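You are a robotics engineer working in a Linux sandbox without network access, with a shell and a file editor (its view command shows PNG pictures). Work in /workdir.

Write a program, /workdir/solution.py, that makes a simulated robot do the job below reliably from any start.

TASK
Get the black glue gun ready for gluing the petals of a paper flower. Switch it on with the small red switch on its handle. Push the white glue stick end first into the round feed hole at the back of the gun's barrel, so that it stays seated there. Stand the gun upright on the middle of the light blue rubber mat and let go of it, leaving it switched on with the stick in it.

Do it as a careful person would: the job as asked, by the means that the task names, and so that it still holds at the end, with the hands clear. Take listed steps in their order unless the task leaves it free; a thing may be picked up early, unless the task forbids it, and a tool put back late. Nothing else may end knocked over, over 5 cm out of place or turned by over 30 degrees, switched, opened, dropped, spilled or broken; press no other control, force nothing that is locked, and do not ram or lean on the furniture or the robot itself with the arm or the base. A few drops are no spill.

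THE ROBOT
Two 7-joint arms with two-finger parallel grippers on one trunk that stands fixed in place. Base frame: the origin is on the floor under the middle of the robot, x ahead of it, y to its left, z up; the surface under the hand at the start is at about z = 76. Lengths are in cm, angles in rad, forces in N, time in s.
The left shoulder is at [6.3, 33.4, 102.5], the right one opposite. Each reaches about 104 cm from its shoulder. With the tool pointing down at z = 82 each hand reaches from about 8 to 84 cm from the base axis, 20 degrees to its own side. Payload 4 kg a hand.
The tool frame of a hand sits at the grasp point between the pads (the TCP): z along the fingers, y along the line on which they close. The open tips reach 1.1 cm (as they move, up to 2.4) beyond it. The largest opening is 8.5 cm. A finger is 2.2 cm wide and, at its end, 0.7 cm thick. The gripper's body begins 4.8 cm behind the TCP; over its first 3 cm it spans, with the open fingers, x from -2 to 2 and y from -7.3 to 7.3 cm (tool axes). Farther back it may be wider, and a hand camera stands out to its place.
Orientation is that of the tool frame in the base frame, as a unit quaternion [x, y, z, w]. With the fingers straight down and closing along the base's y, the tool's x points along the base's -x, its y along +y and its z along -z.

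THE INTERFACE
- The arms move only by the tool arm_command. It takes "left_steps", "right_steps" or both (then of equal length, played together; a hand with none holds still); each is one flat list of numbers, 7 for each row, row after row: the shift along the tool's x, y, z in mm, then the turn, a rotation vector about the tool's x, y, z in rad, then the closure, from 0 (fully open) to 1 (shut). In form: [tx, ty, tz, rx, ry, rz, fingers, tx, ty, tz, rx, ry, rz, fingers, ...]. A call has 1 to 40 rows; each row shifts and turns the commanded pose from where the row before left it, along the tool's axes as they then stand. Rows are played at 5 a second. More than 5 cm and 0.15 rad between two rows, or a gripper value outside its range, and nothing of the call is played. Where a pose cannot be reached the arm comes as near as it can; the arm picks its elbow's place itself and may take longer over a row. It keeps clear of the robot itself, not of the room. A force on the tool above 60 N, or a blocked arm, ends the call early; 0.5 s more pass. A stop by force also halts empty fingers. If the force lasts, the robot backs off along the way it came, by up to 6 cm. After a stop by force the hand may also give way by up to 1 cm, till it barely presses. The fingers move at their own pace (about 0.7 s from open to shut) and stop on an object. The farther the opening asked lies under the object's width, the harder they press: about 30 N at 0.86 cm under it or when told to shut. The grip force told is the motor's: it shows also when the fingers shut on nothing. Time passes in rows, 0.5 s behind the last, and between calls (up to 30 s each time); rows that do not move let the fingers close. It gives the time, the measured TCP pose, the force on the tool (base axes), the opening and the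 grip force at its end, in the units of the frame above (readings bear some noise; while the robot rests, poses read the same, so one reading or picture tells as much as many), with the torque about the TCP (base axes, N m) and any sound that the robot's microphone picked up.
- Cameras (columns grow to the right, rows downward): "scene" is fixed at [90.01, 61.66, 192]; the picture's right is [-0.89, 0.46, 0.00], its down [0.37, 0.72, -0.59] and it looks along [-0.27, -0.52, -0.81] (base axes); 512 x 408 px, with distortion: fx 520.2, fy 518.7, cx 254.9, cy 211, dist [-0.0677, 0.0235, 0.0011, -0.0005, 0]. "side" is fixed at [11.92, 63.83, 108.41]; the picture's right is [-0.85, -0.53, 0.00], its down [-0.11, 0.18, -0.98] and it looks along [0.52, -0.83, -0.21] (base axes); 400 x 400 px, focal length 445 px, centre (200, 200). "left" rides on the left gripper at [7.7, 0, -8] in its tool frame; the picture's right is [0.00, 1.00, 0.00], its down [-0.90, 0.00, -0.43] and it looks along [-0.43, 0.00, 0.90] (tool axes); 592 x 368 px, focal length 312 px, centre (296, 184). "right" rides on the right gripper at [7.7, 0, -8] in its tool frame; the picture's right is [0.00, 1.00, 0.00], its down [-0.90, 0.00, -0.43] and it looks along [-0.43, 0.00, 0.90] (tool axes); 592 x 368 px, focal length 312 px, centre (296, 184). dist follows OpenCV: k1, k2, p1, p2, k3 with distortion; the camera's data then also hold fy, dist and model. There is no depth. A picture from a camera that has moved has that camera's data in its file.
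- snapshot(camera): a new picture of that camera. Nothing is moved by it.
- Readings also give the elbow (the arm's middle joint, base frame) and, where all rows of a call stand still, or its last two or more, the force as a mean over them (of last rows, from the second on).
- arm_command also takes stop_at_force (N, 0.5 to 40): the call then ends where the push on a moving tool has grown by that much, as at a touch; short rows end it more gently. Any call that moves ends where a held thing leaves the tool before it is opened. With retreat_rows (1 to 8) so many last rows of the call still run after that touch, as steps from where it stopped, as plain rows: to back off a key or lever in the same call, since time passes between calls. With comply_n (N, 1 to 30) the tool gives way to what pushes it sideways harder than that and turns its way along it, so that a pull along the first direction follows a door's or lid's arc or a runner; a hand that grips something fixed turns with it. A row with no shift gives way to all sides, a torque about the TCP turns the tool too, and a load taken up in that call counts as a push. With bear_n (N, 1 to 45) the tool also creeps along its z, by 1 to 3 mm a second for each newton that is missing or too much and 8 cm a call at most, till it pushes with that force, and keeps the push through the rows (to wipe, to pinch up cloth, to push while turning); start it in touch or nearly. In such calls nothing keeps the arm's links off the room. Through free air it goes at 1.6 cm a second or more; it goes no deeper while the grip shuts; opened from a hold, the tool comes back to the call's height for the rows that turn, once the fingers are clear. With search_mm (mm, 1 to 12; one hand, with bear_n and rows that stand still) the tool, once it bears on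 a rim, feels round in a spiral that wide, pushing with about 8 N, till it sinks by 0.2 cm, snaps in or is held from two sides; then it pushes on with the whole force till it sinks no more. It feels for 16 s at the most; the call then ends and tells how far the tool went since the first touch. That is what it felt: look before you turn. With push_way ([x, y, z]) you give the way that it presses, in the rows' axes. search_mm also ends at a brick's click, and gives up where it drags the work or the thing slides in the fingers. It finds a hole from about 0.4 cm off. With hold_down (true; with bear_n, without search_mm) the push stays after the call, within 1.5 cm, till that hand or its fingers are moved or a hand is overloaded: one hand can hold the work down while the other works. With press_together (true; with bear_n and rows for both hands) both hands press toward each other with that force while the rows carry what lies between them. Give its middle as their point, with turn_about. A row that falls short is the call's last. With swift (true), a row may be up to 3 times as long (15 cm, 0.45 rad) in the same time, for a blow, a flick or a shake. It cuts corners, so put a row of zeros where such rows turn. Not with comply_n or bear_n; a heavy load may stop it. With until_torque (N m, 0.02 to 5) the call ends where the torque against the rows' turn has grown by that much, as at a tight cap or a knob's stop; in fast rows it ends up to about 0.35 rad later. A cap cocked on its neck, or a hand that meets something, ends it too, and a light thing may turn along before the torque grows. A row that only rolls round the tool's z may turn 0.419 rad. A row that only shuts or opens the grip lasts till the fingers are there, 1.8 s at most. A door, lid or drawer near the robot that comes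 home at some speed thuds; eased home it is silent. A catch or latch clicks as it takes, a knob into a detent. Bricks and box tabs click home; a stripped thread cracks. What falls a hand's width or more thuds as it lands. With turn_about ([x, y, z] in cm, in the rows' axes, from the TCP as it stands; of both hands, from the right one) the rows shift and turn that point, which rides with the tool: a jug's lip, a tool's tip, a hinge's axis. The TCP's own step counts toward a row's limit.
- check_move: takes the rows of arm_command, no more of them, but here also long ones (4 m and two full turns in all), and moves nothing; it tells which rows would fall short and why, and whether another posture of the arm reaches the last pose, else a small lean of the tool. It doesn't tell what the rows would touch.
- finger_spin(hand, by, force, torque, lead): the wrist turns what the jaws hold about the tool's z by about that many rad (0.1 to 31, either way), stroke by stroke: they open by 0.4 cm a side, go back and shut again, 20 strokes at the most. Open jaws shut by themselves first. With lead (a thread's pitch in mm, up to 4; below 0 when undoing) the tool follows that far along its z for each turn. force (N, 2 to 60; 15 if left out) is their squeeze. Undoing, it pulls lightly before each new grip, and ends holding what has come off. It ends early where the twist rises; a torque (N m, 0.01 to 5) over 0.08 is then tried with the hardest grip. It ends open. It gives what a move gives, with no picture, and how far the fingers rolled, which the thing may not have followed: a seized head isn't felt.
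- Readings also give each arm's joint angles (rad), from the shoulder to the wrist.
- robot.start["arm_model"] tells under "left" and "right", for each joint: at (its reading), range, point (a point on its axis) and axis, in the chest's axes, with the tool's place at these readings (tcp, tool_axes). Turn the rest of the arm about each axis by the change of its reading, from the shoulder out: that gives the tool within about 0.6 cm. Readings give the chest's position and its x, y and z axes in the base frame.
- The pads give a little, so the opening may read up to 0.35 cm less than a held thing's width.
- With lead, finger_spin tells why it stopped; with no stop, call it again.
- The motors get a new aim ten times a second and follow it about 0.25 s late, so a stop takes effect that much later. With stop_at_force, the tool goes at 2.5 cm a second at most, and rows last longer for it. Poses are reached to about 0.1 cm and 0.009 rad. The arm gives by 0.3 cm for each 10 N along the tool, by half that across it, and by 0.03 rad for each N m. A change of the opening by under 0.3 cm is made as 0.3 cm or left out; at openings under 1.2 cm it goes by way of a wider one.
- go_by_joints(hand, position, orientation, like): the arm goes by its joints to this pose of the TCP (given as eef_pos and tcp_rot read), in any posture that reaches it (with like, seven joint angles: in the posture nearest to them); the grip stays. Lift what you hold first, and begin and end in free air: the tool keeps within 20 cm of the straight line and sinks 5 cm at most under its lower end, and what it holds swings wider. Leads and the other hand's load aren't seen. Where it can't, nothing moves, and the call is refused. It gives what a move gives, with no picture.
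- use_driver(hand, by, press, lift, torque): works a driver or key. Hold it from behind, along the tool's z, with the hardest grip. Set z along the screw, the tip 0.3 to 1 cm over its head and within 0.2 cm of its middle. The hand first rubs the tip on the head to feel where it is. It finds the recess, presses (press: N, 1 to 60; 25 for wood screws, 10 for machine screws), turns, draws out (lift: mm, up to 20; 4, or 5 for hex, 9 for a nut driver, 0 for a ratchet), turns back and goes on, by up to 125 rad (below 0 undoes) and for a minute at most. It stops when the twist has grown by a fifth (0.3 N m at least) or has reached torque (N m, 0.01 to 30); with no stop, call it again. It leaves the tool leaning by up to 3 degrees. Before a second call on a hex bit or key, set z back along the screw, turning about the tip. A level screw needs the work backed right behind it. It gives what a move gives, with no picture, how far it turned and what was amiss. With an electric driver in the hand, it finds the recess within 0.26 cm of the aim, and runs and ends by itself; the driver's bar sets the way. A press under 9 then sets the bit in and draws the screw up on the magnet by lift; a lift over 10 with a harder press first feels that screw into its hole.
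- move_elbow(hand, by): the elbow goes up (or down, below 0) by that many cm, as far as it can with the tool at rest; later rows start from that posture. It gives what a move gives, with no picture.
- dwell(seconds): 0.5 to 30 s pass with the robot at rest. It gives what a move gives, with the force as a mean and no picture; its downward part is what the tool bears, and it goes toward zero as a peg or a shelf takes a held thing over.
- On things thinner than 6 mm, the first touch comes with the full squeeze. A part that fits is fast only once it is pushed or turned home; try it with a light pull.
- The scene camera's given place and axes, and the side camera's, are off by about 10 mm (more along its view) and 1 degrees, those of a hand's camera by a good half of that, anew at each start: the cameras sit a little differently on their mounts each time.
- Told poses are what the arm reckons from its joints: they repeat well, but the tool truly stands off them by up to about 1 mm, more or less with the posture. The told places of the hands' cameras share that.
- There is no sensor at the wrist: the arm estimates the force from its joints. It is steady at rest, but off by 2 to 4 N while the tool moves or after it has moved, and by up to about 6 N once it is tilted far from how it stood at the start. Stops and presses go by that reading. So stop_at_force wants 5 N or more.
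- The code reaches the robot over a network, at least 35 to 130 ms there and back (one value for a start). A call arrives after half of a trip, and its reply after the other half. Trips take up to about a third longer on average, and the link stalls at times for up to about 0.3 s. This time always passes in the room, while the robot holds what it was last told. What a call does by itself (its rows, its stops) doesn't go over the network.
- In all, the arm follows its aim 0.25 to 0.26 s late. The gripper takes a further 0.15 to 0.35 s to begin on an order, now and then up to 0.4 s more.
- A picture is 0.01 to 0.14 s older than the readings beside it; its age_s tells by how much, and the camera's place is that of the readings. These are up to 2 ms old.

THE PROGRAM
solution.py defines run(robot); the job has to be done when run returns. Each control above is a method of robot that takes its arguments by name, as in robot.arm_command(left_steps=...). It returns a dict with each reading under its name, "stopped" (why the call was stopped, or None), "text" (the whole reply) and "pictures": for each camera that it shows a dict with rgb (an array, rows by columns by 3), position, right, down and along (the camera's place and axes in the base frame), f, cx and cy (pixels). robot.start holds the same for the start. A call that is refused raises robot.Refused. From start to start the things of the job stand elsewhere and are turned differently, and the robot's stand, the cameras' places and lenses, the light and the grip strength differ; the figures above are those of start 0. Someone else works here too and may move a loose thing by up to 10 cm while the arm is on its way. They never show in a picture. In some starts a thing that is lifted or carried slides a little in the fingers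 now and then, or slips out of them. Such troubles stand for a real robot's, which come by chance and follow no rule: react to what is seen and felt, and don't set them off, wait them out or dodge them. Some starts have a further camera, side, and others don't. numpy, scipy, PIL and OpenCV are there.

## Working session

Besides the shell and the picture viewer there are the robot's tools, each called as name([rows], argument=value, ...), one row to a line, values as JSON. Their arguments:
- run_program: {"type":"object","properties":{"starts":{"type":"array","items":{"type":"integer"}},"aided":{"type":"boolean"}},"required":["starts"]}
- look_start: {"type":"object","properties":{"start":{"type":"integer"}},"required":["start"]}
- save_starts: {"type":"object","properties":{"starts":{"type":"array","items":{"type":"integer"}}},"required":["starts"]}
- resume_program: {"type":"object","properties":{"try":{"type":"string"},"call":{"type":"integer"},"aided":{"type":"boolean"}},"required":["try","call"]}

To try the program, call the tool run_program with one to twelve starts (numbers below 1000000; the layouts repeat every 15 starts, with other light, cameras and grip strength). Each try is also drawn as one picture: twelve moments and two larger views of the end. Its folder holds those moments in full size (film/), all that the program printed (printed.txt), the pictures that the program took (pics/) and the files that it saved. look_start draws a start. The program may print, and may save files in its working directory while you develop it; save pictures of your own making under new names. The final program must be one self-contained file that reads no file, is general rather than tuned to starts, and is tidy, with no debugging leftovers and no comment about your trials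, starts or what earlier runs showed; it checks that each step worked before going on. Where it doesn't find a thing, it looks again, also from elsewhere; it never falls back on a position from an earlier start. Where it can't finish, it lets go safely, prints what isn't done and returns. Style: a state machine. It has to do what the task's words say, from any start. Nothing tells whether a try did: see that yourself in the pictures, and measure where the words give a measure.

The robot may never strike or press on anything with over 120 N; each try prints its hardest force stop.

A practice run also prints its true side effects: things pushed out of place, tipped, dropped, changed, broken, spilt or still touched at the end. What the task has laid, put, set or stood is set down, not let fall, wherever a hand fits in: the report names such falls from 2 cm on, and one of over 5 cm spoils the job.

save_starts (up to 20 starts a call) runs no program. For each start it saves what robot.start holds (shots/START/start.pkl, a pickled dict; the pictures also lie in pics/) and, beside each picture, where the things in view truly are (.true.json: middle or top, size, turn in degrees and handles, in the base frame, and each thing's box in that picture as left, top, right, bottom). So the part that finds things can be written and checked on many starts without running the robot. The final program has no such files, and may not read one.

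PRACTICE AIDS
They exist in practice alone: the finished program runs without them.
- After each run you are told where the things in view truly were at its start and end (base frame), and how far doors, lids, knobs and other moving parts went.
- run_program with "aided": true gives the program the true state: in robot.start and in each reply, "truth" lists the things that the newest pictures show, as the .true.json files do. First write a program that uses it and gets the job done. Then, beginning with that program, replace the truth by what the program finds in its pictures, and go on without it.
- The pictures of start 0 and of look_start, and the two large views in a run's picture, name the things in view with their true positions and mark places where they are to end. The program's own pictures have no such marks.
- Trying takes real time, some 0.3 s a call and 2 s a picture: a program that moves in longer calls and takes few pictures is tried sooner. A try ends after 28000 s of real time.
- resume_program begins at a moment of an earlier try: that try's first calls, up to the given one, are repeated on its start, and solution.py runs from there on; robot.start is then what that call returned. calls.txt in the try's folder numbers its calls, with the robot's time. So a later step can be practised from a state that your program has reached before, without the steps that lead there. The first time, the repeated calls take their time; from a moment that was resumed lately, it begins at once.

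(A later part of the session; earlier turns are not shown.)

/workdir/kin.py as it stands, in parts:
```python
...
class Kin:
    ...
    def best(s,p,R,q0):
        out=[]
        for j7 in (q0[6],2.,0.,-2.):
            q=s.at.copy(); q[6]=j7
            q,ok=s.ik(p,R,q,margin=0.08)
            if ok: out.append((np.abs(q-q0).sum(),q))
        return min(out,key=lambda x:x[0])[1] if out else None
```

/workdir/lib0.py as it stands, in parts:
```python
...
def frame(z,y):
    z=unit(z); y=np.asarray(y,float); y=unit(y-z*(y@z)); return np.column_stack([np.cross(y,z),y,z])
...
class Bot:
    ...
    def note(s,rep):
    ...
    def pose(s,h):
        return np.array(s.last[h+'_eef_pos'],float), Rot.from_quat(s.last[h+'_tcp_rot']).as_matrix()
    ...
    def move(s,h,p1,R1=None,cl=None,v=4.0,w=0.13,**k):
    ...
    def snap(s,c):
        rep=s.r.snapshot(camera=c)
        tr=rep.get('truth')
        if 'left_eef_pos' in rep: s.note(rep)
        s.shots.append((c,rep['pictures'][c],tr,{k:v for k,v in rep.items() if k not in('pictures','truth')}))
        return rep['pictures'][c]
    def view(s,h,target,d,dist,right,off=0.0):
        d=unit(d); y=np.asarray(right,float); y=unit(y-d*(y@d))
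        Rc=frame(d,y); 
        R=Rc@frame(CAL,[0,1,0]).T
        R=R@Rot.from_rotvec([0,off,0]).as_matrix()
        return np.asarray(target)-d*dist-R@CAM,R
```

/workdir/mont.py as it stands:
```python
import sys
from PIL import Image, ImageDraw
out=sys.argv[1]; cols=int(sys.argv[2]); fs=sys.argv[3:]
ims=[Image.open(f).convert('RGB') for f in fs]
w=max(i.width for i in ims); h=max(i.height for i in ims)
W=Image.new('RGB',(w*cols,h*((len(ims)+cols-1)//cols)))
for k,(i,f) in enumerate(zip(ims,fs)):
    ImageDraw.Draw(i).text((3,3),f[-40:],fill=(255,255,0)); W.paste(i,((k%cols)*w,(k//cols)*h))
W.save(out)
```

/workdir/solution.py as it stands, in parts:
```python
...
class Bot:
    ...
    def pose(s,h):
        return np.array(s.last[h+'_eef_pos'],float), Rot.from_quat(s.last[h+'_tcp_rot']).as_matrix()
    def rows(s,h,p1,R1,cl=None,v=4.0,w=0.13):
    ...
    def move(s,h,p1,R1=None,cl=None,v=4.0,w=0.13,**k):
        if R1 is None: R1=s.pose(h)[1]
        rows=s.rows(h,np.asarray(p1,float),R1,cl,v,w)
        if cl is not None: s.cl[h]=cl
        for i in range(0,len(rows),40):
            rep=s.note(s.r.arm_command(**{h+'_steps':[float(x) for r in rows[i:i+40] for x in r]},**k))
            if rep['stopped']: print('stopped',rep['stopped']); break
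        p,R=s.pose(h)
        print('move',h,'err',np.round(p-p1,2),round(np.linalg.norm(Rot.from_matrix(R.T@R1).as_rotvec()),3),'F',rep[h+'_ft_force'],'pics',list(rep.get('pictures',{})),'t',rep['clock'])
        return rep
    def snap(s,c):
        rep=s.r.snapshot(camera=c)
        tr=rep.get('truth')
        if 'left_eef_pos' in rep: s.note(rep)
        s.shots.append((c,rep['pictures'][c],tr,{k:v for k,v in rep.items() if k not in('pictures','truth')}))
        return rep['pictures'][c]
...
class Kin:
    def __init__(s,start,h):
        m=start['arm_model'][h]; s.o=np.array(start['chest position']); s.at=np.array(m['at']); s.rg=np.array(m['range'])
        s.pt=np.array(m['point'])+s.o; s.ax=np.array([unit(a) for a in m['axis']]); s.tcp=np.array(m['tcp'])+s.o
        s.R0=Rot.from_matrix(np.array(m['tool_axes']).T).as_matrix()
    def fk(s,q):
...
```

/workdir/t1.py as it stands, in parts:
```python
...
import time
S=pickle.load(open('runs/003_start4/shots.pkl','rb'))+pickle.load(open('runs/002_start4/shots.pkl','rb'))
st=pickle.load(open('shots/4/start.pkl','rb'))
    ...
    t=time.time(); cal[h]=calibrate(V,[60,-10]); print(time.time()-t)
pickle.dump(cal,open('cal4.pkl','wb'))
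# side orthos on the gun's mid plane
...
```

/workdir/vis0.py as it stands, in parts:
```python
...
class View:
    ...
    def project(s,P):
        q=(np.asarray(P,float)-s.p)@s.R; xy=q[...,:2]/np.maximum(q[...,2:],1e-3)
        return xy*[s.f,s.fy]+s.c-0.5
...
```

View /workdir/v/a.png

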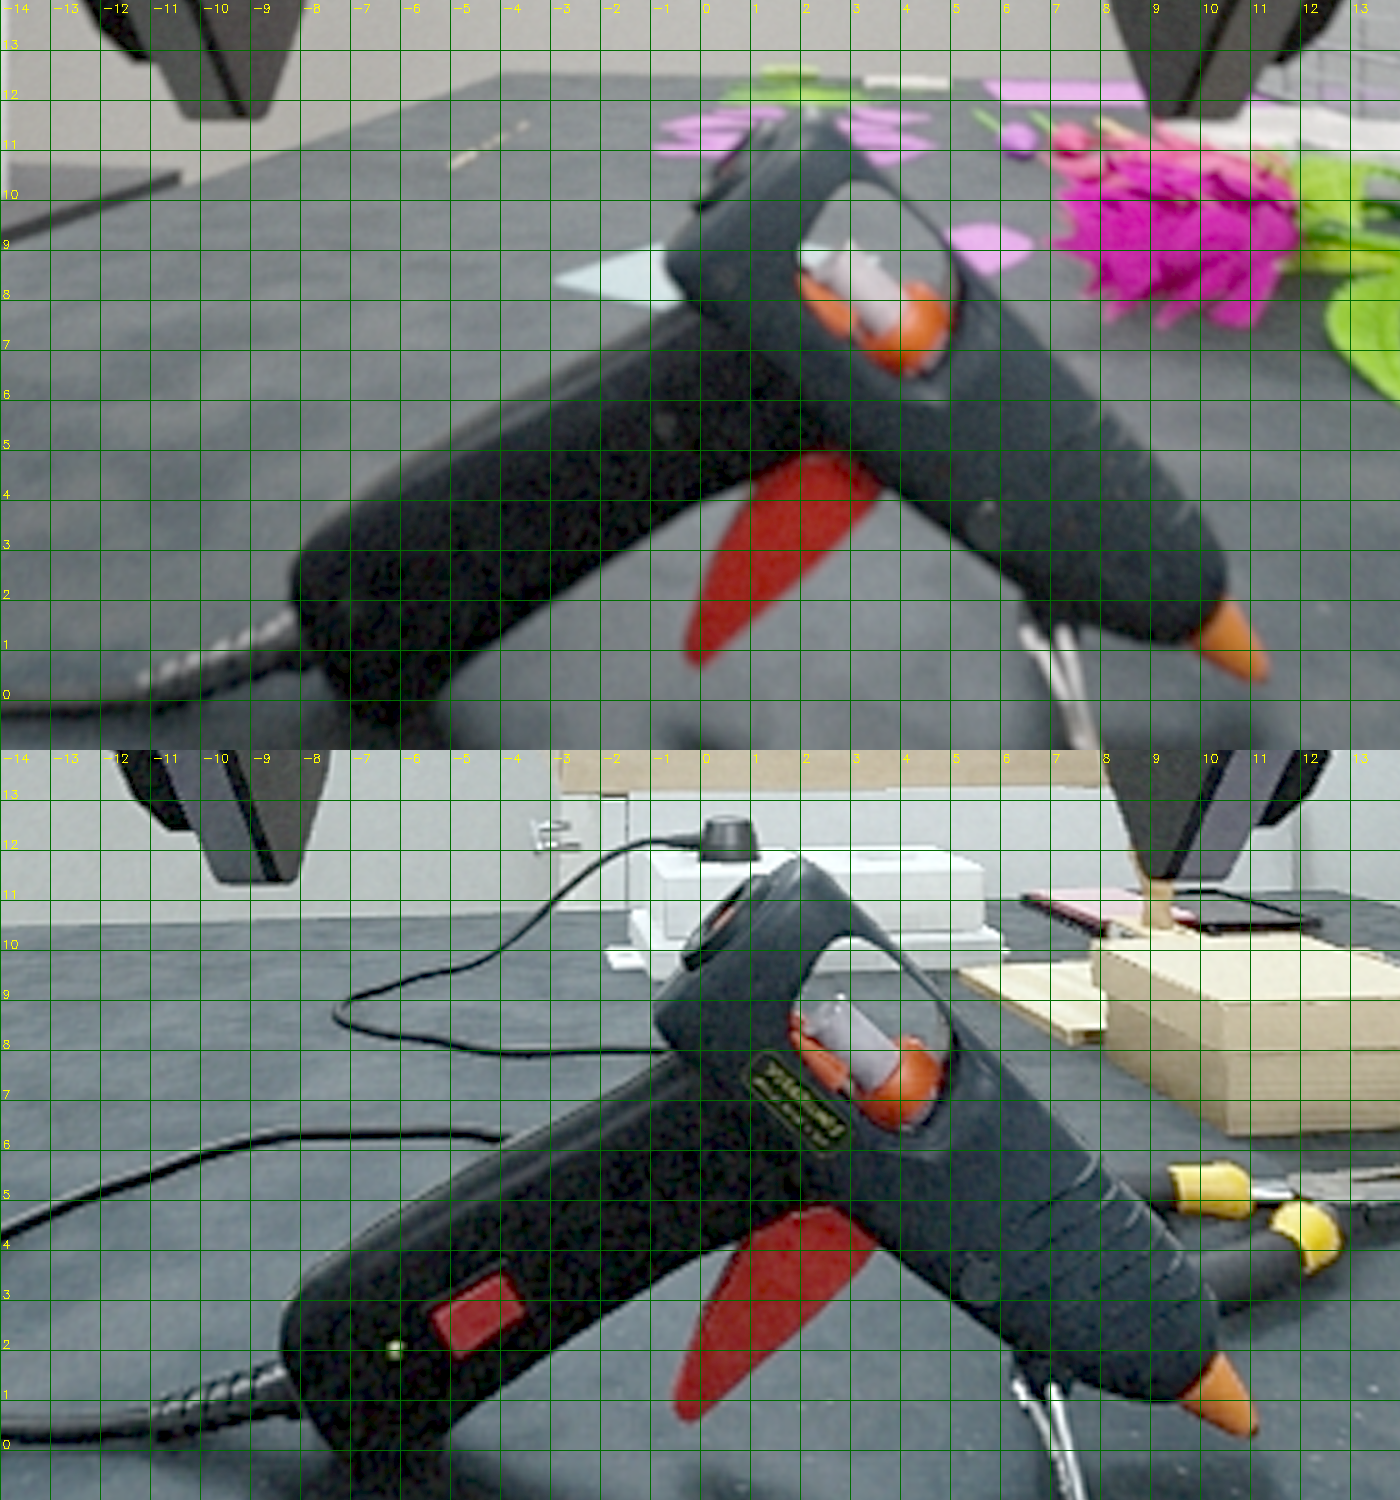

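```bash
cd /workdir; cat > ex3.py <<'E'
def run(robot):
    b=Bot(robot)
    def goj(h,p,R):
        K=Kin(robot.start,h); q=K.best(np.array(p,float),R,np.array(b.last[h+'_joint angles']))
        b.note(robot.go_by_joints(hand=h,position=list(map(float,p)),orientation=list(map(float,Rot.from_matrix(R).as_quat())),like=list(map(float,q))))
    b.move('right',[55,-18,95],frame([0,0,-1],[0,1,0]))
    p,R=b.view('left',[55,-18,106],[0,-1,-0.0],36,[1,0,0])
    goj('left',p,R)
    for yaw in (0,-90,-180):
        b.move('right',[55,-18,95],Rot.from_euler('z',yaw+0.1,degrees=True).as_matrix()@frame([0,0,-1],[0,1,0]))
        for cl in (0,0.65,0.87,1):
            b.cl['right']=cl
            b.note(robot.arm_command(right_steps=[0,0,0,0,0,0,cl]))
            print(cl,b.last['right_finger_gap'],b.last['right_grip_force'])
            b.snap('left'); b.shots[-1]+=(b.pose('right'),b.last['right_finger_gap'])
            if yaw==0: b.snap('right'); b.shots[-1]+=(b.pose('right'),b.last['right_finger_gap'])
    pickle.dump(b.shots,open('shots.pkl','wb'))
E
cat lib0.py kin.py ex3.py > solution.py
```

```text
(no output)
```

run_program(starts=[4], aided=true)

```text
start 4: the program ran to its end; ended at 37 s after 33 calls; force stops 0; side effects: none; picture: runs/005_start4/film.png
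truly, at the start (base frame, cm): glue gun switch middle [60.0, -11.9, 79.7], turned to -12.0 degrees (shut -12.0, open 12.0); hot glue stick middle [60.0, 2.0, 76.5], turned 0.0 degrees; glue gun's feed hole top [66.8, -12.5, 84.8], turned -82.0 degrees; glue gun middle [64.2, -12.9, 82.1], turned -82.0 degrees; silicone drip mat middle [61.2, 17.2, 76.1], turned -30.0 degrees; glue gun trigger middle [66.0, -12.7, 79.5], turned to -0.0 degrees (shut 0.0, open 18.0); glue gun cord middle [60.1, -36.0, 76.8]
truly, at the end (base frame, cm): hot glue stick middle [60.0, 2.0, 76.5], turned 0.0 degrees; glue gun's feed hole top [66.8, -12.5, 84.8], turned -82.0 degrees; glue gun middle [64.2, -12.9, 82.1], turned -82.0 degrees; silicone drip mat middle [61.2, 17.2, 76.1], turned -30.0 degrees; glue gun trigger middle [66.0, -12.7, 79.5], turned to -0.0 degrees (shut 0.0, open 18.0); wire stand middle [71.2, -11.9, 76.6], turned to 0.8 degrees (shut 0.0, open 95.0); glue gun cord middle [60.1, -36.0, 76.8]; long-nose pliers middle [81.8, -21.0, 76.7], turned -4.0 degrees; pliers handle middle [79.5, -17.6, 76.7], turned to 12.0 degrees (shut 0.0, open 24.0); gift box lid middle [89.0, -31.0, 79.8], turned -90.0 degrees; gift box middle [89.0, -31.0, 78.2], turned -90.0 degrees; crepe petal middle [73.7, 23.6, 76.1], its own corners [[72.4, 26.1, 76.2], [71.8, 22.1, 76.2], [75.3, 21.7, 76.2], [75.5, 25.8, 76.2]], 100% lying open; magenta paper flower middle [90.6, 12.6, 79.3], turned -90.0 degrees; glue gun plug middle [73.0, -55.0, 81.0], turned -90.0 degrees; pink paper flower middle [92.5, 18.9, 79.2], turned -90.0 degrees; wooden plaque middle [87.5, -42.5, 76.4], turned -93.0 degrees
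truly, parts that move: glue gun switch turns from -12 (shut) to 12 (open) degrees: -12 at the start, -12 to -12 on the way, -12 at the end; glue gun trigger turns from 0 (shut) to 18 (open) degrees: -0 at the start, -0 to -0 on the way, -0 at the end; wire stand turns from 0 (shut) to 95 (open) degrees: 0.8 at the start, 0.8 to 0.8 on the way, 0.8 at the end; pliers handle turns from 0 (shut) to 24 (open) degrees: 12 at the start, 12 to 12 on the way, 12 at the end
move right err [-0.05  0.05 -0.06] 0.002 F [-0.9, 1.4, -0.3] pics [] t 1.9
move right err [ 0.02  0.06 -0.01] 0.003 F [-0.3, 0.8, -0.4] pics [] t 14.2
0 8.51 0.0
0.65 3.01 0.1
0.87 1.12 0.1
1 0.0 25.2
move right err [0.1  0.01 0.04] 0.006 F [-1.0, 0.8, 0.9] pics [] t 22.4
0 8.51 0.1
0.65 3.01 0.1
0.87 1.12 0.0
1 0.0 25.1
move right err [-0.12  0.04  0.01] 0.009 F [-0.7, 0.8, -0.6] pics [] t 31.6
0 8.51 0.1
0.65 2.95 0.0
0.87 1.08 0.1
1 0.0 26.2
```

```bash
cd /workdir; cat > t2.py <<'E'
from vis0 import *
import glob
from PIL import Image
S=pickle.load(open(sorted(glob.glob('runs/*start4'))[-1]+'/shots.pkl','rb')); cal=pickle.load(open('cal4.pkl','rb'))
L=[s for s in S if s[0]=='left']; ims=[]
for k,ax in ((1,0),(9,0),(4,1),(5,1)):
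    s=L[k]; v=View(s[1],cal['left']); p,R=s[4]
    u,w=np.meshgrid(np.arange(-14,14,0.04),np.arange(-26,4,0.04))
    P=p+u[...,None]*R[:,ax]+w[...,None]*R[:,2]; uv=v.project(P).astype(np.float32)
    im=cv2.remap(v.rgb,uv[...,0],uv[...,1],cv2.INTER_CUBIC); im=(255*(im/255)**0.6).astype(np.uint8)
    for g in range(-14,14,2):
        cv2.line(im,((g+14)*25,0),((g+14)*25,750),(0,140,0),1); cv2.putText(im,str(g),((g+14)*25+2,12),0,0.4,(255,0,0))
    for g in range(-26,4,2):
        cv2.line(im,(0,(26+g)*25),(1400,(26+g)*25),(0,140,0),1); cv2.putText(im,str(g),(2,(26+g)*25-2),0,0.4,(255,0,0))
    ims.append(im)
Image.fromarray(np.vstack([np.hstack(ims[:2]),np.hstack(ims[2:])])).save('v/a.png')
Image.fromarray(np.vstack([np.hstack([s[1]['rgb'] for s in S if s[0]=='right'][i:i+2]) for i in (0,2)])).save('v/b.png')
E
python3 t2.py
```

```text
(no output)
```

View /workdir/v/a.png

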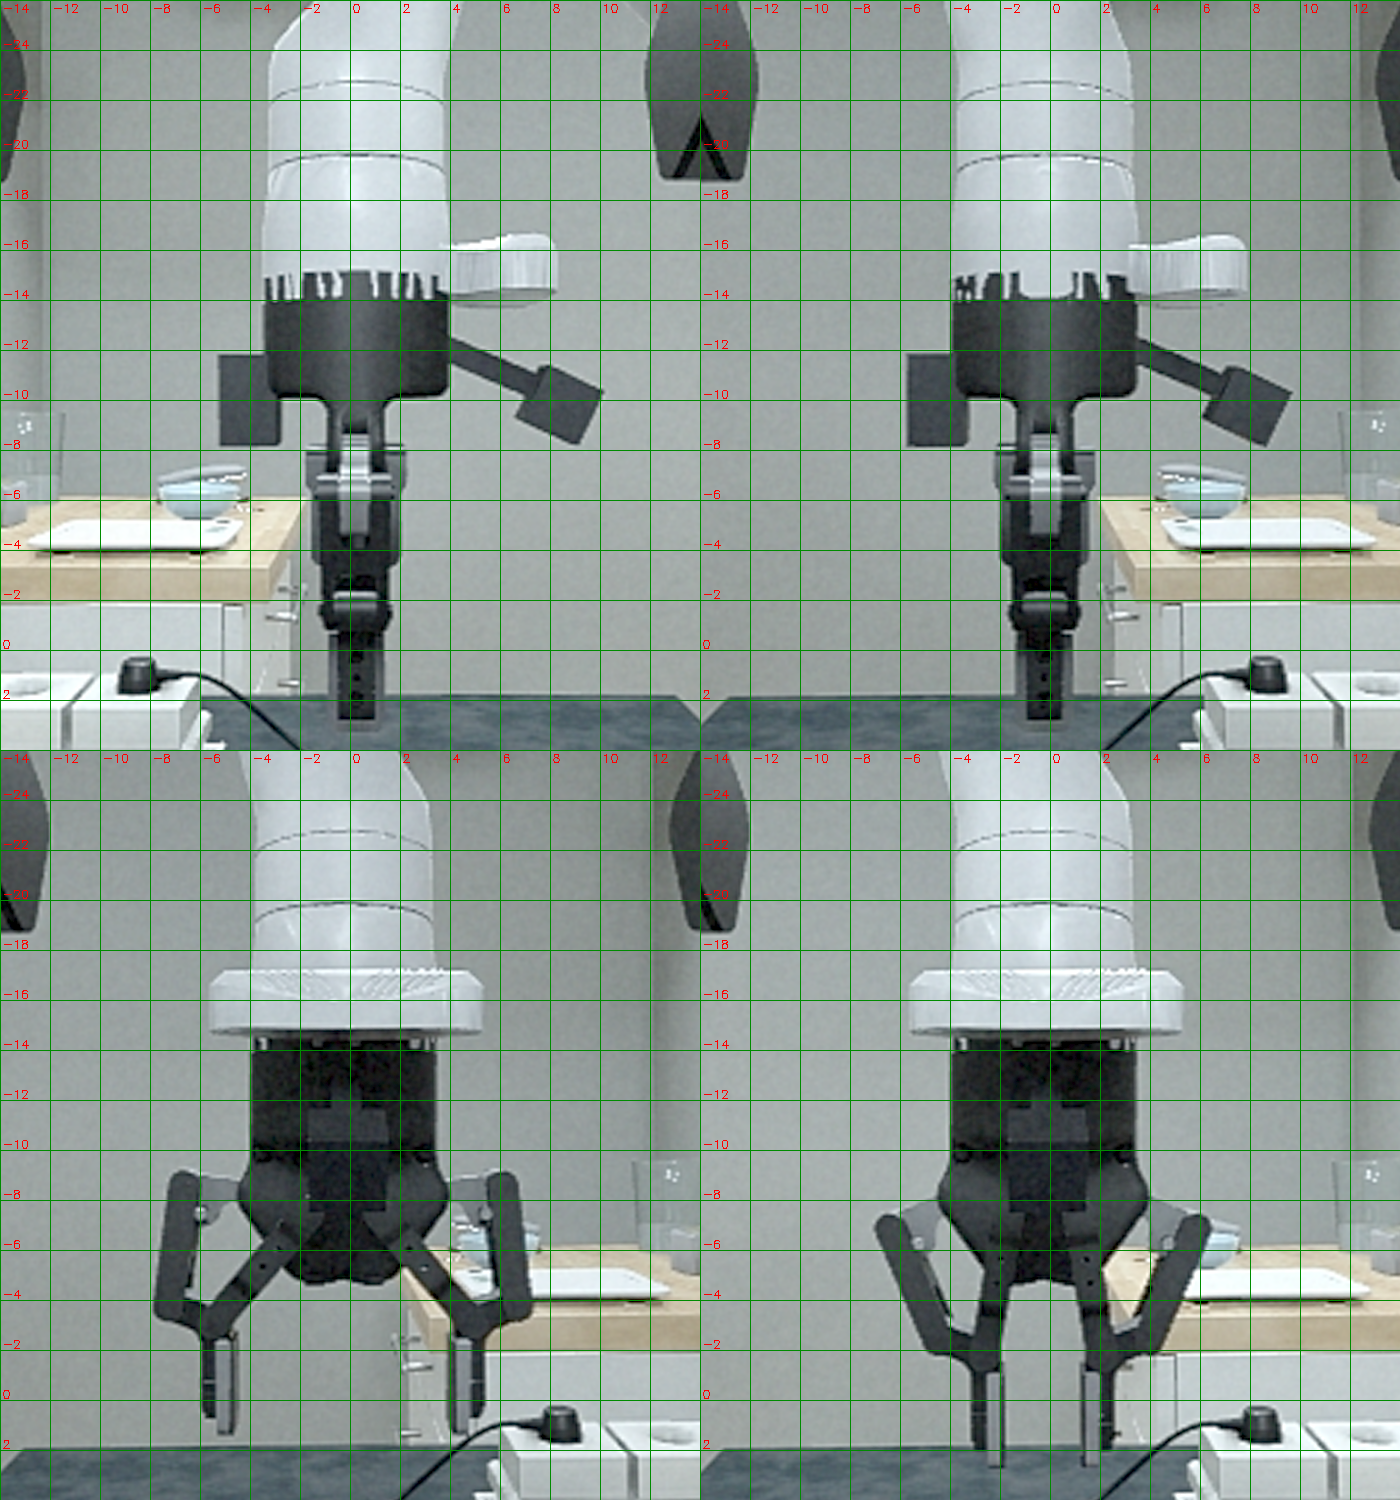

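View /workdir/v/b.png

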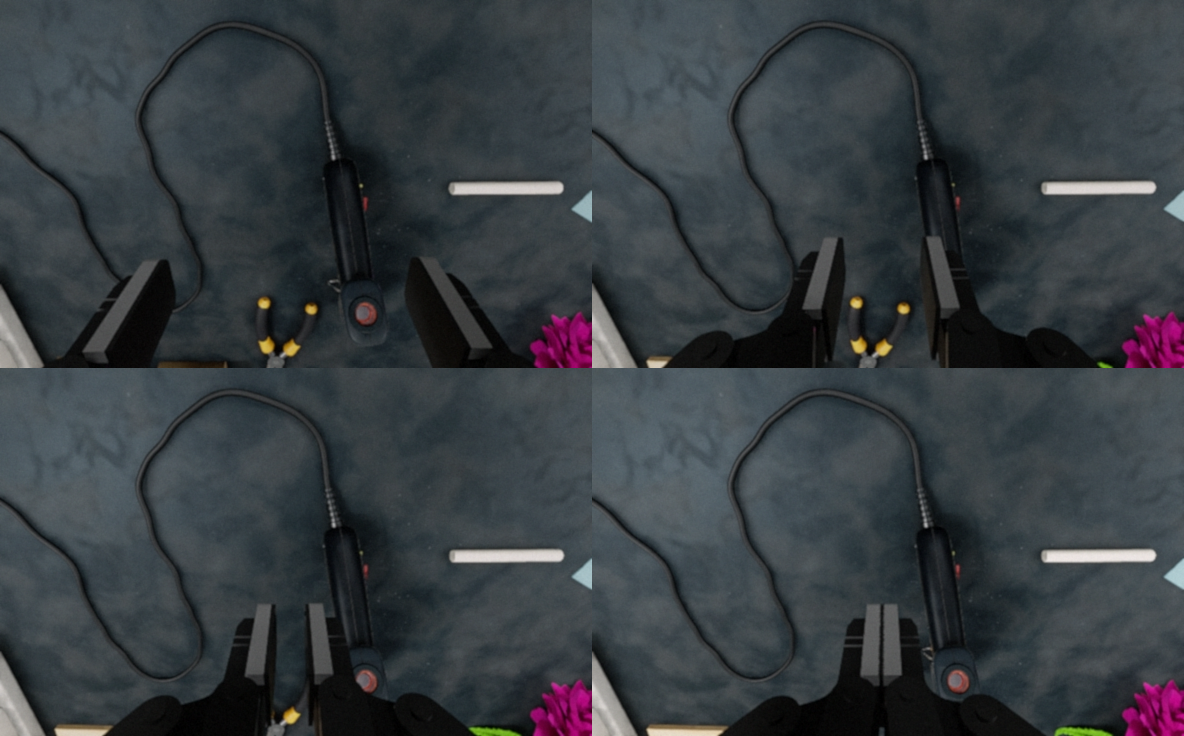

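```bash
cd /workdir; cat > lib1.py <<'E'
import pickle
import numpy as np
import cv2
from scipy.optimize import least_squares
from scipy.spatial.transform import Rotation as Rot
UP=np.array([0,0,1.])
def unit(v):
    v=np.asarray(v,float); return v/np.linalg.norm(v)
def frame(z,y):
    z=unit(z); y=np.asarray(y,float); y=unit(y-z*(y@z)); return np.column_stack([np.cross(y,z),y,z])
def rot_about(a,t):
    c,s=np.cos(t),np.sin(t); x,y,z=a; C=1-c
    return np.array([[c+x*x*C,x*y*C-z*s,x*z*C+y*s],[y*x*C+z*s,c+y*y*C,y*z*C-x*s],[z*x*C-y*s,z*y*C+x*s,c+z*z*C]])
def rotvec(R): return cv2.Rodrigues(np.ascontiguousarray(R))[0].ravel()
def rotmat(v): return cv2.Rodrigues(np.asarray(v,float))[0]
CAM=np.array([7.7,0,-8.]); CAL=unit([-0.43,0,0.903])
def between(a,b,step=4.,turn=0.13):
    rv=rotvec(a[1].T@b[1]); n=max(1,int(np.ceil(max(np.linalg.norm(b[0]-a[0])/step,np.linalg.norm(rv)/turn))))
    return [(a[0]+(b[0]-a[0])*k/n,a[1]@rotmat(rv*k/n)) for k in range(1,n+1)]
class Kin:
    def __init__(s,start,h):
        m=start['arm_model'][h]; s.o=np.array(start['chest position']); s.at=np.array(m['at']); s.rg=np.array(m['range']); s.h=h
        s.pt=np.array(m['point'])+s.o; s.ax=np.array([unit(a) for a in m['axis']]); s.tcp=np.array(m['tcp'])+s.o
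        s.R0=Rot.from_matrix(np.array(m['tool_axes']).T).as_matrix()
    def fk(s,q):
        R=np.eye(3); t=np.zeros(3); P=np.empty((7,3));A=np.empty((7,3))
        for i in range(7):
            P[i]=R@s.pt[i]+t; A[i]=R@s.ax[i]
            R=R@rot_about(s.ax[i],q[i]-s.at[i]); t=P[i]-R@s.pt[i]
        return R@s.tcp+t,R@s.R0,P,A
    def ik(s,pose,q0,it=40,margin=0.1):
        q=np.array(q0,float); lo,hi=s.rg[:,0]+margin,s.rg[:,1]-margin; lo[3]=0.3
        for k in range(it):
            p1,R1,P,A=s.fk(q)
            e=np.r_[(pose[0]-p1)/30,rotvec(pose[1]@R1.T)]
            if np.linalg.norm(e)<3e-3: return q
            J=np.vstack([np.cross(A,p1-P).T/30,A.T])
            dq=J.T@np.linalg.solve(J@J.T+0.003*np.eye(6),e)
            dq*=min(1,0.4/np.abs(dq).max())
            q=np.clip(q+dq,lo,hi)
        return None
    def strain(s,q):
        room=np.minimum(q-s.rg[:,0],s.rg[:,1]-q); P=s.fk(q)[2]
        side=1 if s.h=='left' else -1
        return (np.maximum(0,0.6-room)**2).sum()*4+max(0,0.8-q[3])**2*4+max(0,0.3-abs(q[5]))+max(0,120-P[3,2])/30+max(0,20-side*P[3,1])/20
    def follow(s,q,path):
        worst=s.strain(q); a=s.fk(q)[:2]
        for b in path:
            for pose in between(a,b,6,0.25):
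                q1=s.ik(pose,q,10)
                if q1 is None or np.abs(q1-q).max()>0.7: return None
                q=q1; worst=max(worst,s.strain(q))
            a=b
        return worst,q
    def reaches(s,pose):
        return np.linalg.norm(pose[0]-31*pose[1][:,2]-s.pt[1])<72.8
    def plan(s,path,q_now):
        """best posture to start the path in: (cost, joints or None if it can be flown from here)"""
        if not all(s.reaches(p) for p in path): return None
        best=None; r=s.follow(np.array(q_now),path)
        if r is not None: best=(r[0],None)
        if best is not None and best[0]<0.5: return best
        for j5,j6 in ((0,1.3),(2.2,-1.3),(-2.2,-1.3)):
            for j7 in (2.,0.,-2.):
                q=np.array([0,0.6,-0.8,1.4,j5,j6,j7]); q=s.ik(path[0],q)
                r=None if q is None else s.follow(q,path[1:])
                if r is not None:
                    c=r[0]+0.4+0.04*np.abs(q-q_now).sum()
                    if best is None or c<best[0]: best=(c,q)
        return best
class Gun:
    def __init__(s,o,phi):
        s.o=np.array(o,float); s.phi=phi; s.R=rot_about(UP,phi)
    def at(s,u,l,w): return s.o+s.R@[u,l,w]
    def grasp(s,u,w,el,roll,depth=0.5):
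        z=s.R@[np.cos(np.radians(el)),0,-np.sin(np.radians(el))]
        return s.at(u,0,w)-depth*z,frame(z,roll*s.R[:,1])
def back(pose,d): return pose[0]-d*pose[1][:,2],pose[1]
def up(pose,d): return pose[0]+d*UP,pose[1]
def above(pose,z): return np.r_[pose[0][:2],max(z,pose[0][2])],pose[1]
class Bot:
    def __init__(s,robot):
        s.r=robot; s.cl={'left':0.,'right':0.}; s.truth={}; s.last=robot.start; s.note(robot.start); s.shots=[]
        s.kin={h:Kin(robot.start,h) for h in s.cl}; s.home={h:s.pose(h) for h in s.cl}
    def note(s,rep):
        if 'left_eef_pos' in rep: s.last=rep
        for t in rep.get('truth') or []: s.truth[t['name']]=t
        return rep
    def pose(s,h): return np.array(s.last[h+'_eef_pos'],float), Rot.from_quat(s.last[h+'_tcp_rot']).as_matrix()
    def q(s,h): return np.array(s.last[h+'_joint angles'])
    def report(s,h,tag,rep,goal=None):
        p,R=s.pose(h); e='' if goal is None else 'err %s %.3f'%(np.round(p-goal[0],2),np.linalg.norm(rotvec(R.T@goal[1])))
        extra=[l for l in rep['text'].split('\n') if not l.startswith(('clock','left_','right_','chest'))]
        print('%.1f'%rep['clock'],h,tag,p,e,'F',rep[h+'_ft_force'],'gap',rep[h+'_finger_gap'],rep[h+'_grip_force'],rep['stopped'] or '',*extra)
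    def move(s,h,path,gap=None,step=4.,turn=0.13,tag='move',still=0,**k):
        if gap is not None: s.cl[h]=float(np.clip(1-gap/8.5,0,1))
        a=s.pose(h); rows=[]
        for b in path:
            for c in between(a,b,step,turn):
                rows.append([*(10*a[1].T@(c[0]-a[0])),*rotvec(a[1].T@c[1]),s.cl[h]]); a=c
        rows+=[[0]*6+[s.cl[h]]]*still
        for i in range(0,len(rows),40):
            rep=s.note(s.r.arm_command(**{h+'_steps':[float(x) for r in rows[i:i+40] for x in r]},**k))
            if rep['stopped']: break
        s.report(h,tag,rep,a); return rep
    def grip(s,h,gap):
        s.cl[h]=float(np.clip(1-gap/8.5,0,1))
        rep=s.note(s.r.arm_command(**{h+'_steps':[0]*6+[s.cl[h]]})); s.report(h,'grip',rep); return rep
    def enter(s,h,path):
        """get to path[0] in a posture from which the whole path can be flown"""
        pl=s.kin[h].plan(path,s.q(h))
        if pl is None: raise RuntimeError('no plan')
        if pl[1] is None: return s.move(h,path[:1],tag='enter')
        rep=s.note(s.r.go_by_joints(hand=h,position=[float(x) for x in path[0][0]],orientation=[float(x) for x in Rot.from_matrix(path[0][1]).as_quat()],like=[float(x) for x in pl[1]]))
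        s.report(h,'joints',rep,path[0]); print('   ',np.round(pl[1],2),s.q(h),round(pl[0],2))
    def snap(s,c):
        rep=s.note(s.r.snapshot(camera=c))
        s.shots.append((c,rep['pictures'][c],rep.get('truth'),{k:v for k,v in s.last.items() if k not in('pictures','truth')}))
        return rep['pictures'][c]
    def gun(s):
        g=s.truth['glue gun']; print('   gun',g['centre'],g['yaw'],g['tilt'],g['foot_top_z'],'switch',s.truth.get('glue gun switch',{}).get('now'),'stand',s.truth.get('wire stand',{}).get('now'),'stick',s.truth['hot glue stick'],'seat',s.truth["glue gun's feed hole"]['top'])
        return Gun([*g['centre'][:2],76.],np.radians(g['yaw']+90))
E
cat > ex4.py <<'E'
def carry_path(g,W,grasp,dphi,lift):
    out=[]; n=max(2,int(abs(dphi)/0.3)+1)
    for k in range(n+1):
        t=k/n; gk=Gun(g.o+(W.o-g.o)*t+lift*UP,g.phi+dphi*t); out.append(gk.grasp(*grasp))
    return out
def run(robot):
    b=Bot(robot); g=b.gun(); W=Gun([50,-12,76],np.pi/2)
    dphi=(W.phi-g.phi+np.pi)%(2*np.pi)-np.pi
    opts=[]
    for h in ('right',):
        for u,w,els in ((-1.7,5.15,(60,50,40)),(5.9,5.7,(115,130,140))):
            for el in els:
                for roll in (1,-1):
                    gr=(u,w,el,roll); G=g.grasp(*gr); E=W.grasp(*gr)
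                    path=[above(back(G,8),100),back(G,8),G]+carry_path(g,W,gr,dphi,2)+[E,back(E,8)]
                    pl=b.kin[h].plan(path,b.q(h))
                    if pl: opts.append((pl[0]+abs(el-(60 if u<0 else 125))/50,h,gr,path)); print(h,gr,pl)
    _,h,gr,path=min(opts,key=lambda o:o[0]); print(h,gr)
    b.move('left',[(np.array([35,35,110.]),b.pose('left')[1])])
    b.enter(h,path); b.move(h,path[1:2],gap=6); b.move(h,path[2:3],step=2); b.snap(h); b.grip(h,0); b.snap(h); b.gun()
    b.move(h,path[3:4],step=1,still=3); b.snap(h); b.gun()
    b.move(h,path[4:-2],step=2,turn=0.08,still=3); b.snap(h);b.snap('scene'); b.gun()
    b.move(h,path[-2:-1],step=0.7,still=3); b.grip(h,6); b.move(h,[path[-1],above(path[-1],100)]); b.snap(h); b.snap('scene'); g=b.gun()
    # switch
    h='right'; a=-1.45
    for roll in (1,-1):
        G=g.grasp(-4.05+0.866*a,3.7+0.5*a,60,roll,1.2); path=[above(back(G,8),100),back(G,8),G]
        print(roll,b.kin[h].plan(path,b.q(h)))
    G=g.grasp(-4.05+0.866*a,3.7+0.5*a,60,-1,1.2); path=[above(back(G,8),100),back(G,8),G]
    b.enter(h,path); b.move(h,path[1:2],gap=5); b.snap(h); b.move(h,[G],step=2); b.snap(h); b.gun()
    for gap in (3.6,3.2,2.8,2.4,2.0):
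        b.grip(h,gap); b.snap(h); b.gun()
    b.grip(h,5); b.snap(h); b.move(h,[path[1]]); b.snap(h); b.move(h,[path[0]]); b.snap('scene'); g=b.gun()
    pickle.dump(b.shots,open('shots.pkl','wb'))
E
cat lib1.py ex4.py > solution.py
```

```text
(no output)
```

run_program(starts=[0], aided=true)

```text
start 0: the program ran to its end; ended at 39 s after 38 calls; force stops 0; side effects: none; picture: runs/006_start0/film.png
truly, at the start (base frame, cm): hot glue stick middle [60.0, -8.0, 76.5], turned 0.0 degrees; glue gun's feed hole top [83.3, -14.6, 84.8], turned -64.0 degrees; glue gun middle [81.1, -15.7, 82.1], turned -64.0 degrees; silicone drip mat middle [56.3, 19.8, 76.1], turned 65.0 degrees; glue gun cord middle [66.5, -48.1, 76.8]; long-nose pliers middle [81.8, -31.0, 76.7], turned -4.0 degrees; pliers handle middle [79.5, -27.6, 76.7], turned to 12.0 degrees (shut 0.0, open 24.0)
truly, at the end (base frame, cm): hot glue stick middle [60.0, -8.0, 76.5], turned 0.0 degrees; glue gun's feed hole top [50.2, -9.5, 84.8], turned -1.0 degrees; glue gun middle [50.1, -12.0, 82.1], turned -1.0 degrees; silicone drip mat middle [56.3, 19.8, 76.1], turned 65.0 degrees; glue gun trigger middle [50.2, -10.3, 79.5], turned to -0.0 degrees (shut 0.0, open 18.0); wire stand middle [50.3, -5.1, 76.6], turned to 1.5 degrees (shut 0.0, open 95.0); bamboo skewer middle [40.0, 40.0, 76.1], turned -90.0 degrees; pliers handle middle [79.5, -27.6, 76.7], turned to 12.0 degrees (shut 0.0, open 24.0); glue gun cord middle [63.2, -49.0, 76.8]; long-nose pliers middle [81.8, -31.0, 76.7], turned -4.0 degrees; crepe petal middle [56.7, 38.2, 76.1], its own corners [[54.1, 37.0, 76.2], [58.1, 36.1, 76.2], [58.7, 39.7, 76.2], [54.6, 40.2, 76.1]], 100% lying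 open; crepe petal middle [57.8, 44.2, 76.2], its own corners [[55.8, 42.2, 76.2], [59.8, 42.8, 76.1], [59.1, 46.2, 76.1], [55.2, 45.3, 76.2]], 100% lying open; crepe petal middle [55.4, 51.2, 76.1], its own corners [[54.1, 48.7, 76.2], [57.7, 50.4, 76.2], [56.0, 53.6, 76.2], [52.6, 51.5, 76.2]], 100% lying open
truly, parts that move: pliers handle turns from 0 (shut) to 24 (open) degrees: 12 at the start, 12 to 12 on the way, 12 at the end; glue gun trigger turns from 0 (shut) to 18 (open) degrees: -0 at the start, -0 to -0 on the way, -0 at the end; wire stand turns from 0 (shut) to 95 (open) degrees: 0.7 at the start, 0.3 to 1.5 on the way, 1.5 at the end; glue gun switch turns from -12 (shut) to 12 (open) degrees: -12 at the start, -12 to 12 on the way, 12 at the end
, 10.0], 'yaw': 0.0, 'tilt': 90, 'foot_top_z': [76.0, 77.0]} seat [50.1, -9.5, 84.8]
31.1 right grip [ 49.99 -18.08  80.08]  F [0.4, 0.0, 0.5] gap 3.59 0.1 stopped in row 1 (right hand): the held thing left the tool; the commanded pose is now the measured one right joints allow a turn about the tool's z of: [5.585, -2.618] heard: click stopped in row 1 (right hand): the held thing left the tool; the commanded pose is now the measured one
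   gun [50.1, -12.0, 82.1] -1.0 1 [76.0, 88.2] switch 12.0 stand 1.5 stick {'name': 'hot glue stick', 'centre': [60.0, -8.0, 76.5], 'size': [1.1, 1.0, 10.0], 'yaw': 0.0, 'tilt': 90, 'foot_top_z': [76.0, 77.0]} seat [50.2, -9.5, 84.8]
32.1 right grip [ 50.   -18.08  80.09]  F [0.2, 0.0, 0.4] gap 3.15 16.5  right joints allow a turn about the tool's z of: [5.585, -2.618]
   gun [50.1, -12.0, 82.1] -1.0 1 [76.0, 88.2] switch 12.0 stand 1.5 stick {'name': 'hot glue stick', 'centre': [60.0, -8.0, 76.5], 'size': [1.1, 1.0, 10.0], 'yaw': 0.0, 'tilt': 90, 'foot_top_z': [76.0, 77.0]} seat [50.2, -9.5, 84.8]
33.4 right grip [ 50.   -18.08  80.09]  F [0.3, -0.3, 0.4] gap 3.15 23.1  right joints allow a turn about the tool's z of: [5.585, -2.618]
   gun [50.1, -12.0, 82.1] -1.0 1 [76.0, 88.2] switch 12.0 stand 1.5 stick {'name': 'hot glue stick', 'centre': [60.0, -8.0, 76.5], 'size': [1.1, 1.0, 10.0], 'yaw': 0.0, 'tilt': 90, 'foot_top_z': [76.0, 77.0]} seat [50.2, -9.5, 84.8]
34.7 right grip [ 50.   -18.08  80.09]  F [0.2, -0.2, 0.4] gap 3.15 29.3  right joints allow a turn about the tool's z of: [5.585, -2.618]
   gun [50.1, -12.0, 82.1] -1.0 1 [76.0, 88.2] switch 12.0 stand 1.5 stick {'name': 'hot glue stick', 'centre': [60.0, -8.0, 76.5], 'size': [1.1, 1.0, 10.0], 'yaw': 0.0, 'tilt': 90, 'foot_top_z': [76.0, 77.0]} seat [50.2, -9.5, 84.8]
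36.1 right grip [ 50.   -18.08  80.09]  F [0.3, -0.2, 0.5] gap 4.96 0.1  right joints allow a turn about the tool's z of: [5.585, -2.618]
37.1 right move [ 49.99 -22.05  86.93] err [-0.01 -0.04 -0.01] 0.005 F [2.1, -0.3, 1.2] gap 4.96 0.1  right joints allow a turn about the tool's z of: [5.411, -2.618]
38.5 right move [ 50.09 -22.04 100.07] err [ 0.09 -0.03  0.07] 0.004 F [-0.1, 1.1, 0.8] gap 4.96 0.0  right joints allow a turn about the tool's z of: [4.887, -2.618]
   gun [50.1, -12.0, 82.1] -1.0 1 [76.0, 88.2] switch 12.0 stand 1.5 stick {'name': 'hot glue stick', 'centre': [60.0, -8.0, 76.5], 'size': [1.1, 1.0, 10.0], 'yaw': 0.0, 'tilt': 90, 'foot_top_z': [76.0, 77.0]} seat [50.2, -9.5, 84.8]
```

```bash
cd /workdir; cut -c1-230 runs/006_start0/printed.txt | sed 's/ stick {.*//; s/right joints allow.*\]//'; python3 mont.py v/a.png 3 $(ls runs/006_start0/pics/*.png | grep -v 000_ | awk 'NR<=10 || NR>=14')
```

```text
   gun [81.1, -15.7, 82.1] -64.0 1 [76.0, 88.2] switch None stand None
right (-1.7, 5.15, 60, 1) (np.float64(0.7812680081037747), array([-0.25808561,  0.82833734, -0.88653226,  1.1571138 , -2.46821981,
       -0.8943633 , -0.11321875]))
right (-1.7, 5.15, 60, -1) (np.float64(0.03917232639999986), None)
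right (-1.7, 5.15, 50, 1) (np.float64(0.9990390234716832), array([-0.38201164,  0.7525425 , -0.89955188,  1.43666438, -2.38694177,
       -0.55235114, -0.22719961]))
right (-1.7, 5.15, 50, -1) (np.float64(0.17636633432774443), None)
right (-1.7, 5.15, 40, 1) (np.float64(0.275744606570551), None)
right (-1.7, 5.15, 40, -1) (np.float64(0.29709185215153155), None)
right (-1.7, 5.15, 60, -1)
3.5 left move [ 35.01  35.02 109.96] err [ 0.01  0.02 -0.04] 0.003 F [-1.2, -1.6, 0.3] gap 8.51 0.1  left joints allow a turn about the tool's z of: [1.047, -6.109]
8.4 right enter [ 75.82 -18.38  99.9 ] err [ 0.07 -0.07 -0.1 ] 0.003 F [-0.6, -1.2, -0.4] gap 8.51 0.0  
9.5 right move [ 75.75 -18.22  88.63] err [-0.    0.09  0.12] 0.002 F [0.3, -0.1, 1.1] gap 6.04 0.1  
11.1 right move [ 79.38 -16.56  81.45] err [ 0.03 -0.01 -0.13] 0.002 F [-1.5, -1.9, 0.8] gap 6.0 0.1  
12.5 right grip [ 79.35 -16.59  81.45]  F [-2.3, -1.6, -0.3] gap 2.93 29.6  
   gun [81.0, -15.7, 82.1] -64.0 1 [76.0, 88.2] switch -12.0 stand 0.8
14.3 right move [ 79.36 -16.53  83.54] err [ 0.01  0.02 -0.04] 0.004 F [-0.1, -2.0, -1.6] gap 2.93 30.0  
   gun [81.0, -15.6, 84.2] -64.0 0 [78.1, 90.3] switch -12.0 stand 0.3
18.7 right move [ 50.02 -14.23  83.53] err [ 0.02 -0.28 -0.05] 0.008 F [1.0, 0.5, -1.9] gap 2.93 29.9  
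   gun [50.0, -12.3, 84.2] 0.0 1 [78.1, 90.3] switch -12.0 stand 0.3
20.6 right move [ 49.97 -13.96  81.62] err [-0.03 -0.01  0.04] 0.005 F [0.3, 0.9, -0.1] gap 2.93 29.6  
21.9 right grip [ 49.99 -13.89  81.57]  F [0.3, 0.1, 2.7] gap 6.04 0.0  
23.8 right move [ 50.01 -17.99 100.01] err [ 0.01 -0.04  0.01] 0.003 F [1.2, 0.4, 0.5] gap 6.04 0.0  
   gun [50.0, -12.1, 82.1] 0.0 1 [76.0, 88.2] switch -12.0 stand 1.5
1 (np.float64(0.0), None)
-1 (np.float64(0.0), None)
24.9 right enter [ 50.01 -21.96 100.08] err [0.01 0.05 0.08] 0.005 F [2.0, 1.2, 1.1] gap 6.04 0.1  
26.3 right move [ 49.99 -22.09  86.81] err [-0.01 -0.08 -0.13] 0.003 F [0.3, 1.4, 3.1] gap 5.04 0.1  
27.7 right move [ 50.04 -18.03  80.03] err [ 0.04 -0.02  0.02] 0.003 F [0.2, 0.9, 1.2] gap 5.04 0.2  
   gun [50.0, -12.1, 82.1] 0.0 1 [76.0, 88.2] switch -12.0 stand 1.5
29.1 right grip [ 50.02 -18.06  80.07]  F [-0.8, 0.4, 1.1] gap 3.65 0.6  
   gun [50.1, -12.1, 82.1] 0.0 1 [75.9, 88.2] switch -11.7 stand 1.5
31.1 right grip [ 49.99 -18.08  80.08]  F [0.4, 0.0, 0.5] gap 3.59 0.1 stopped in row 1 (right hand): the held thing left the tool; the commanded pose is now the measured one right joints allow a turn about the tool's z of: [5.585
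   gun [50.1, -12.0, 82.1] -1.0 1 [76.0, 88.2] switch 12.0 stand 1.5
32.1 right grip [ 50.   -18.08  80.09]  F [0.2, 0.0, 0.4] gap 3.15 16.5  
   gun [50.1, -12.0, 82.1] -1.0 1 [76.0, 88.2] switch 12.0 stand 1.5
33.4 right grip [ 50.   -18.08  80.09]  F [0.3, -0.3, 0.4] gap 3.15 23.1  
   gun [50.1, -12.0, 82.1] -1.0 1 [76.0, 88.2] switch 12.0 stand 1.5
34.7 right grip [ 50.   -18.08  80.09]  F [0.2, -0.2, 0.4] gap 3.15 29.3  
   gun [50.1, -12.0, 82.1] -1.0 1 [76.0, 88.2] switch 12.0 stand 1.5
36.1 right grip [ 50.   -18.08  80.09]  F [0.3, -0.2, 0.5] gap 4.96 0.1  
37.1 right move [ 49.99 -22.05  86.93] err [-0.01 -0.04 -0.01] 0.005 F [2.1, -0.3, 1.2] gap 4.96 0.1  
38.5 right move [ 50.09 -22.04 100.07] err [ 0.09 -0.03  0.07] 0.004 F [-0.1, 1.1, 0.8] gap 4.96 0.0  
   gun [50.1, -12.0, 82.1] -1.0 1 [76.0, 88.2] switch 12.0 stand 1.5
```

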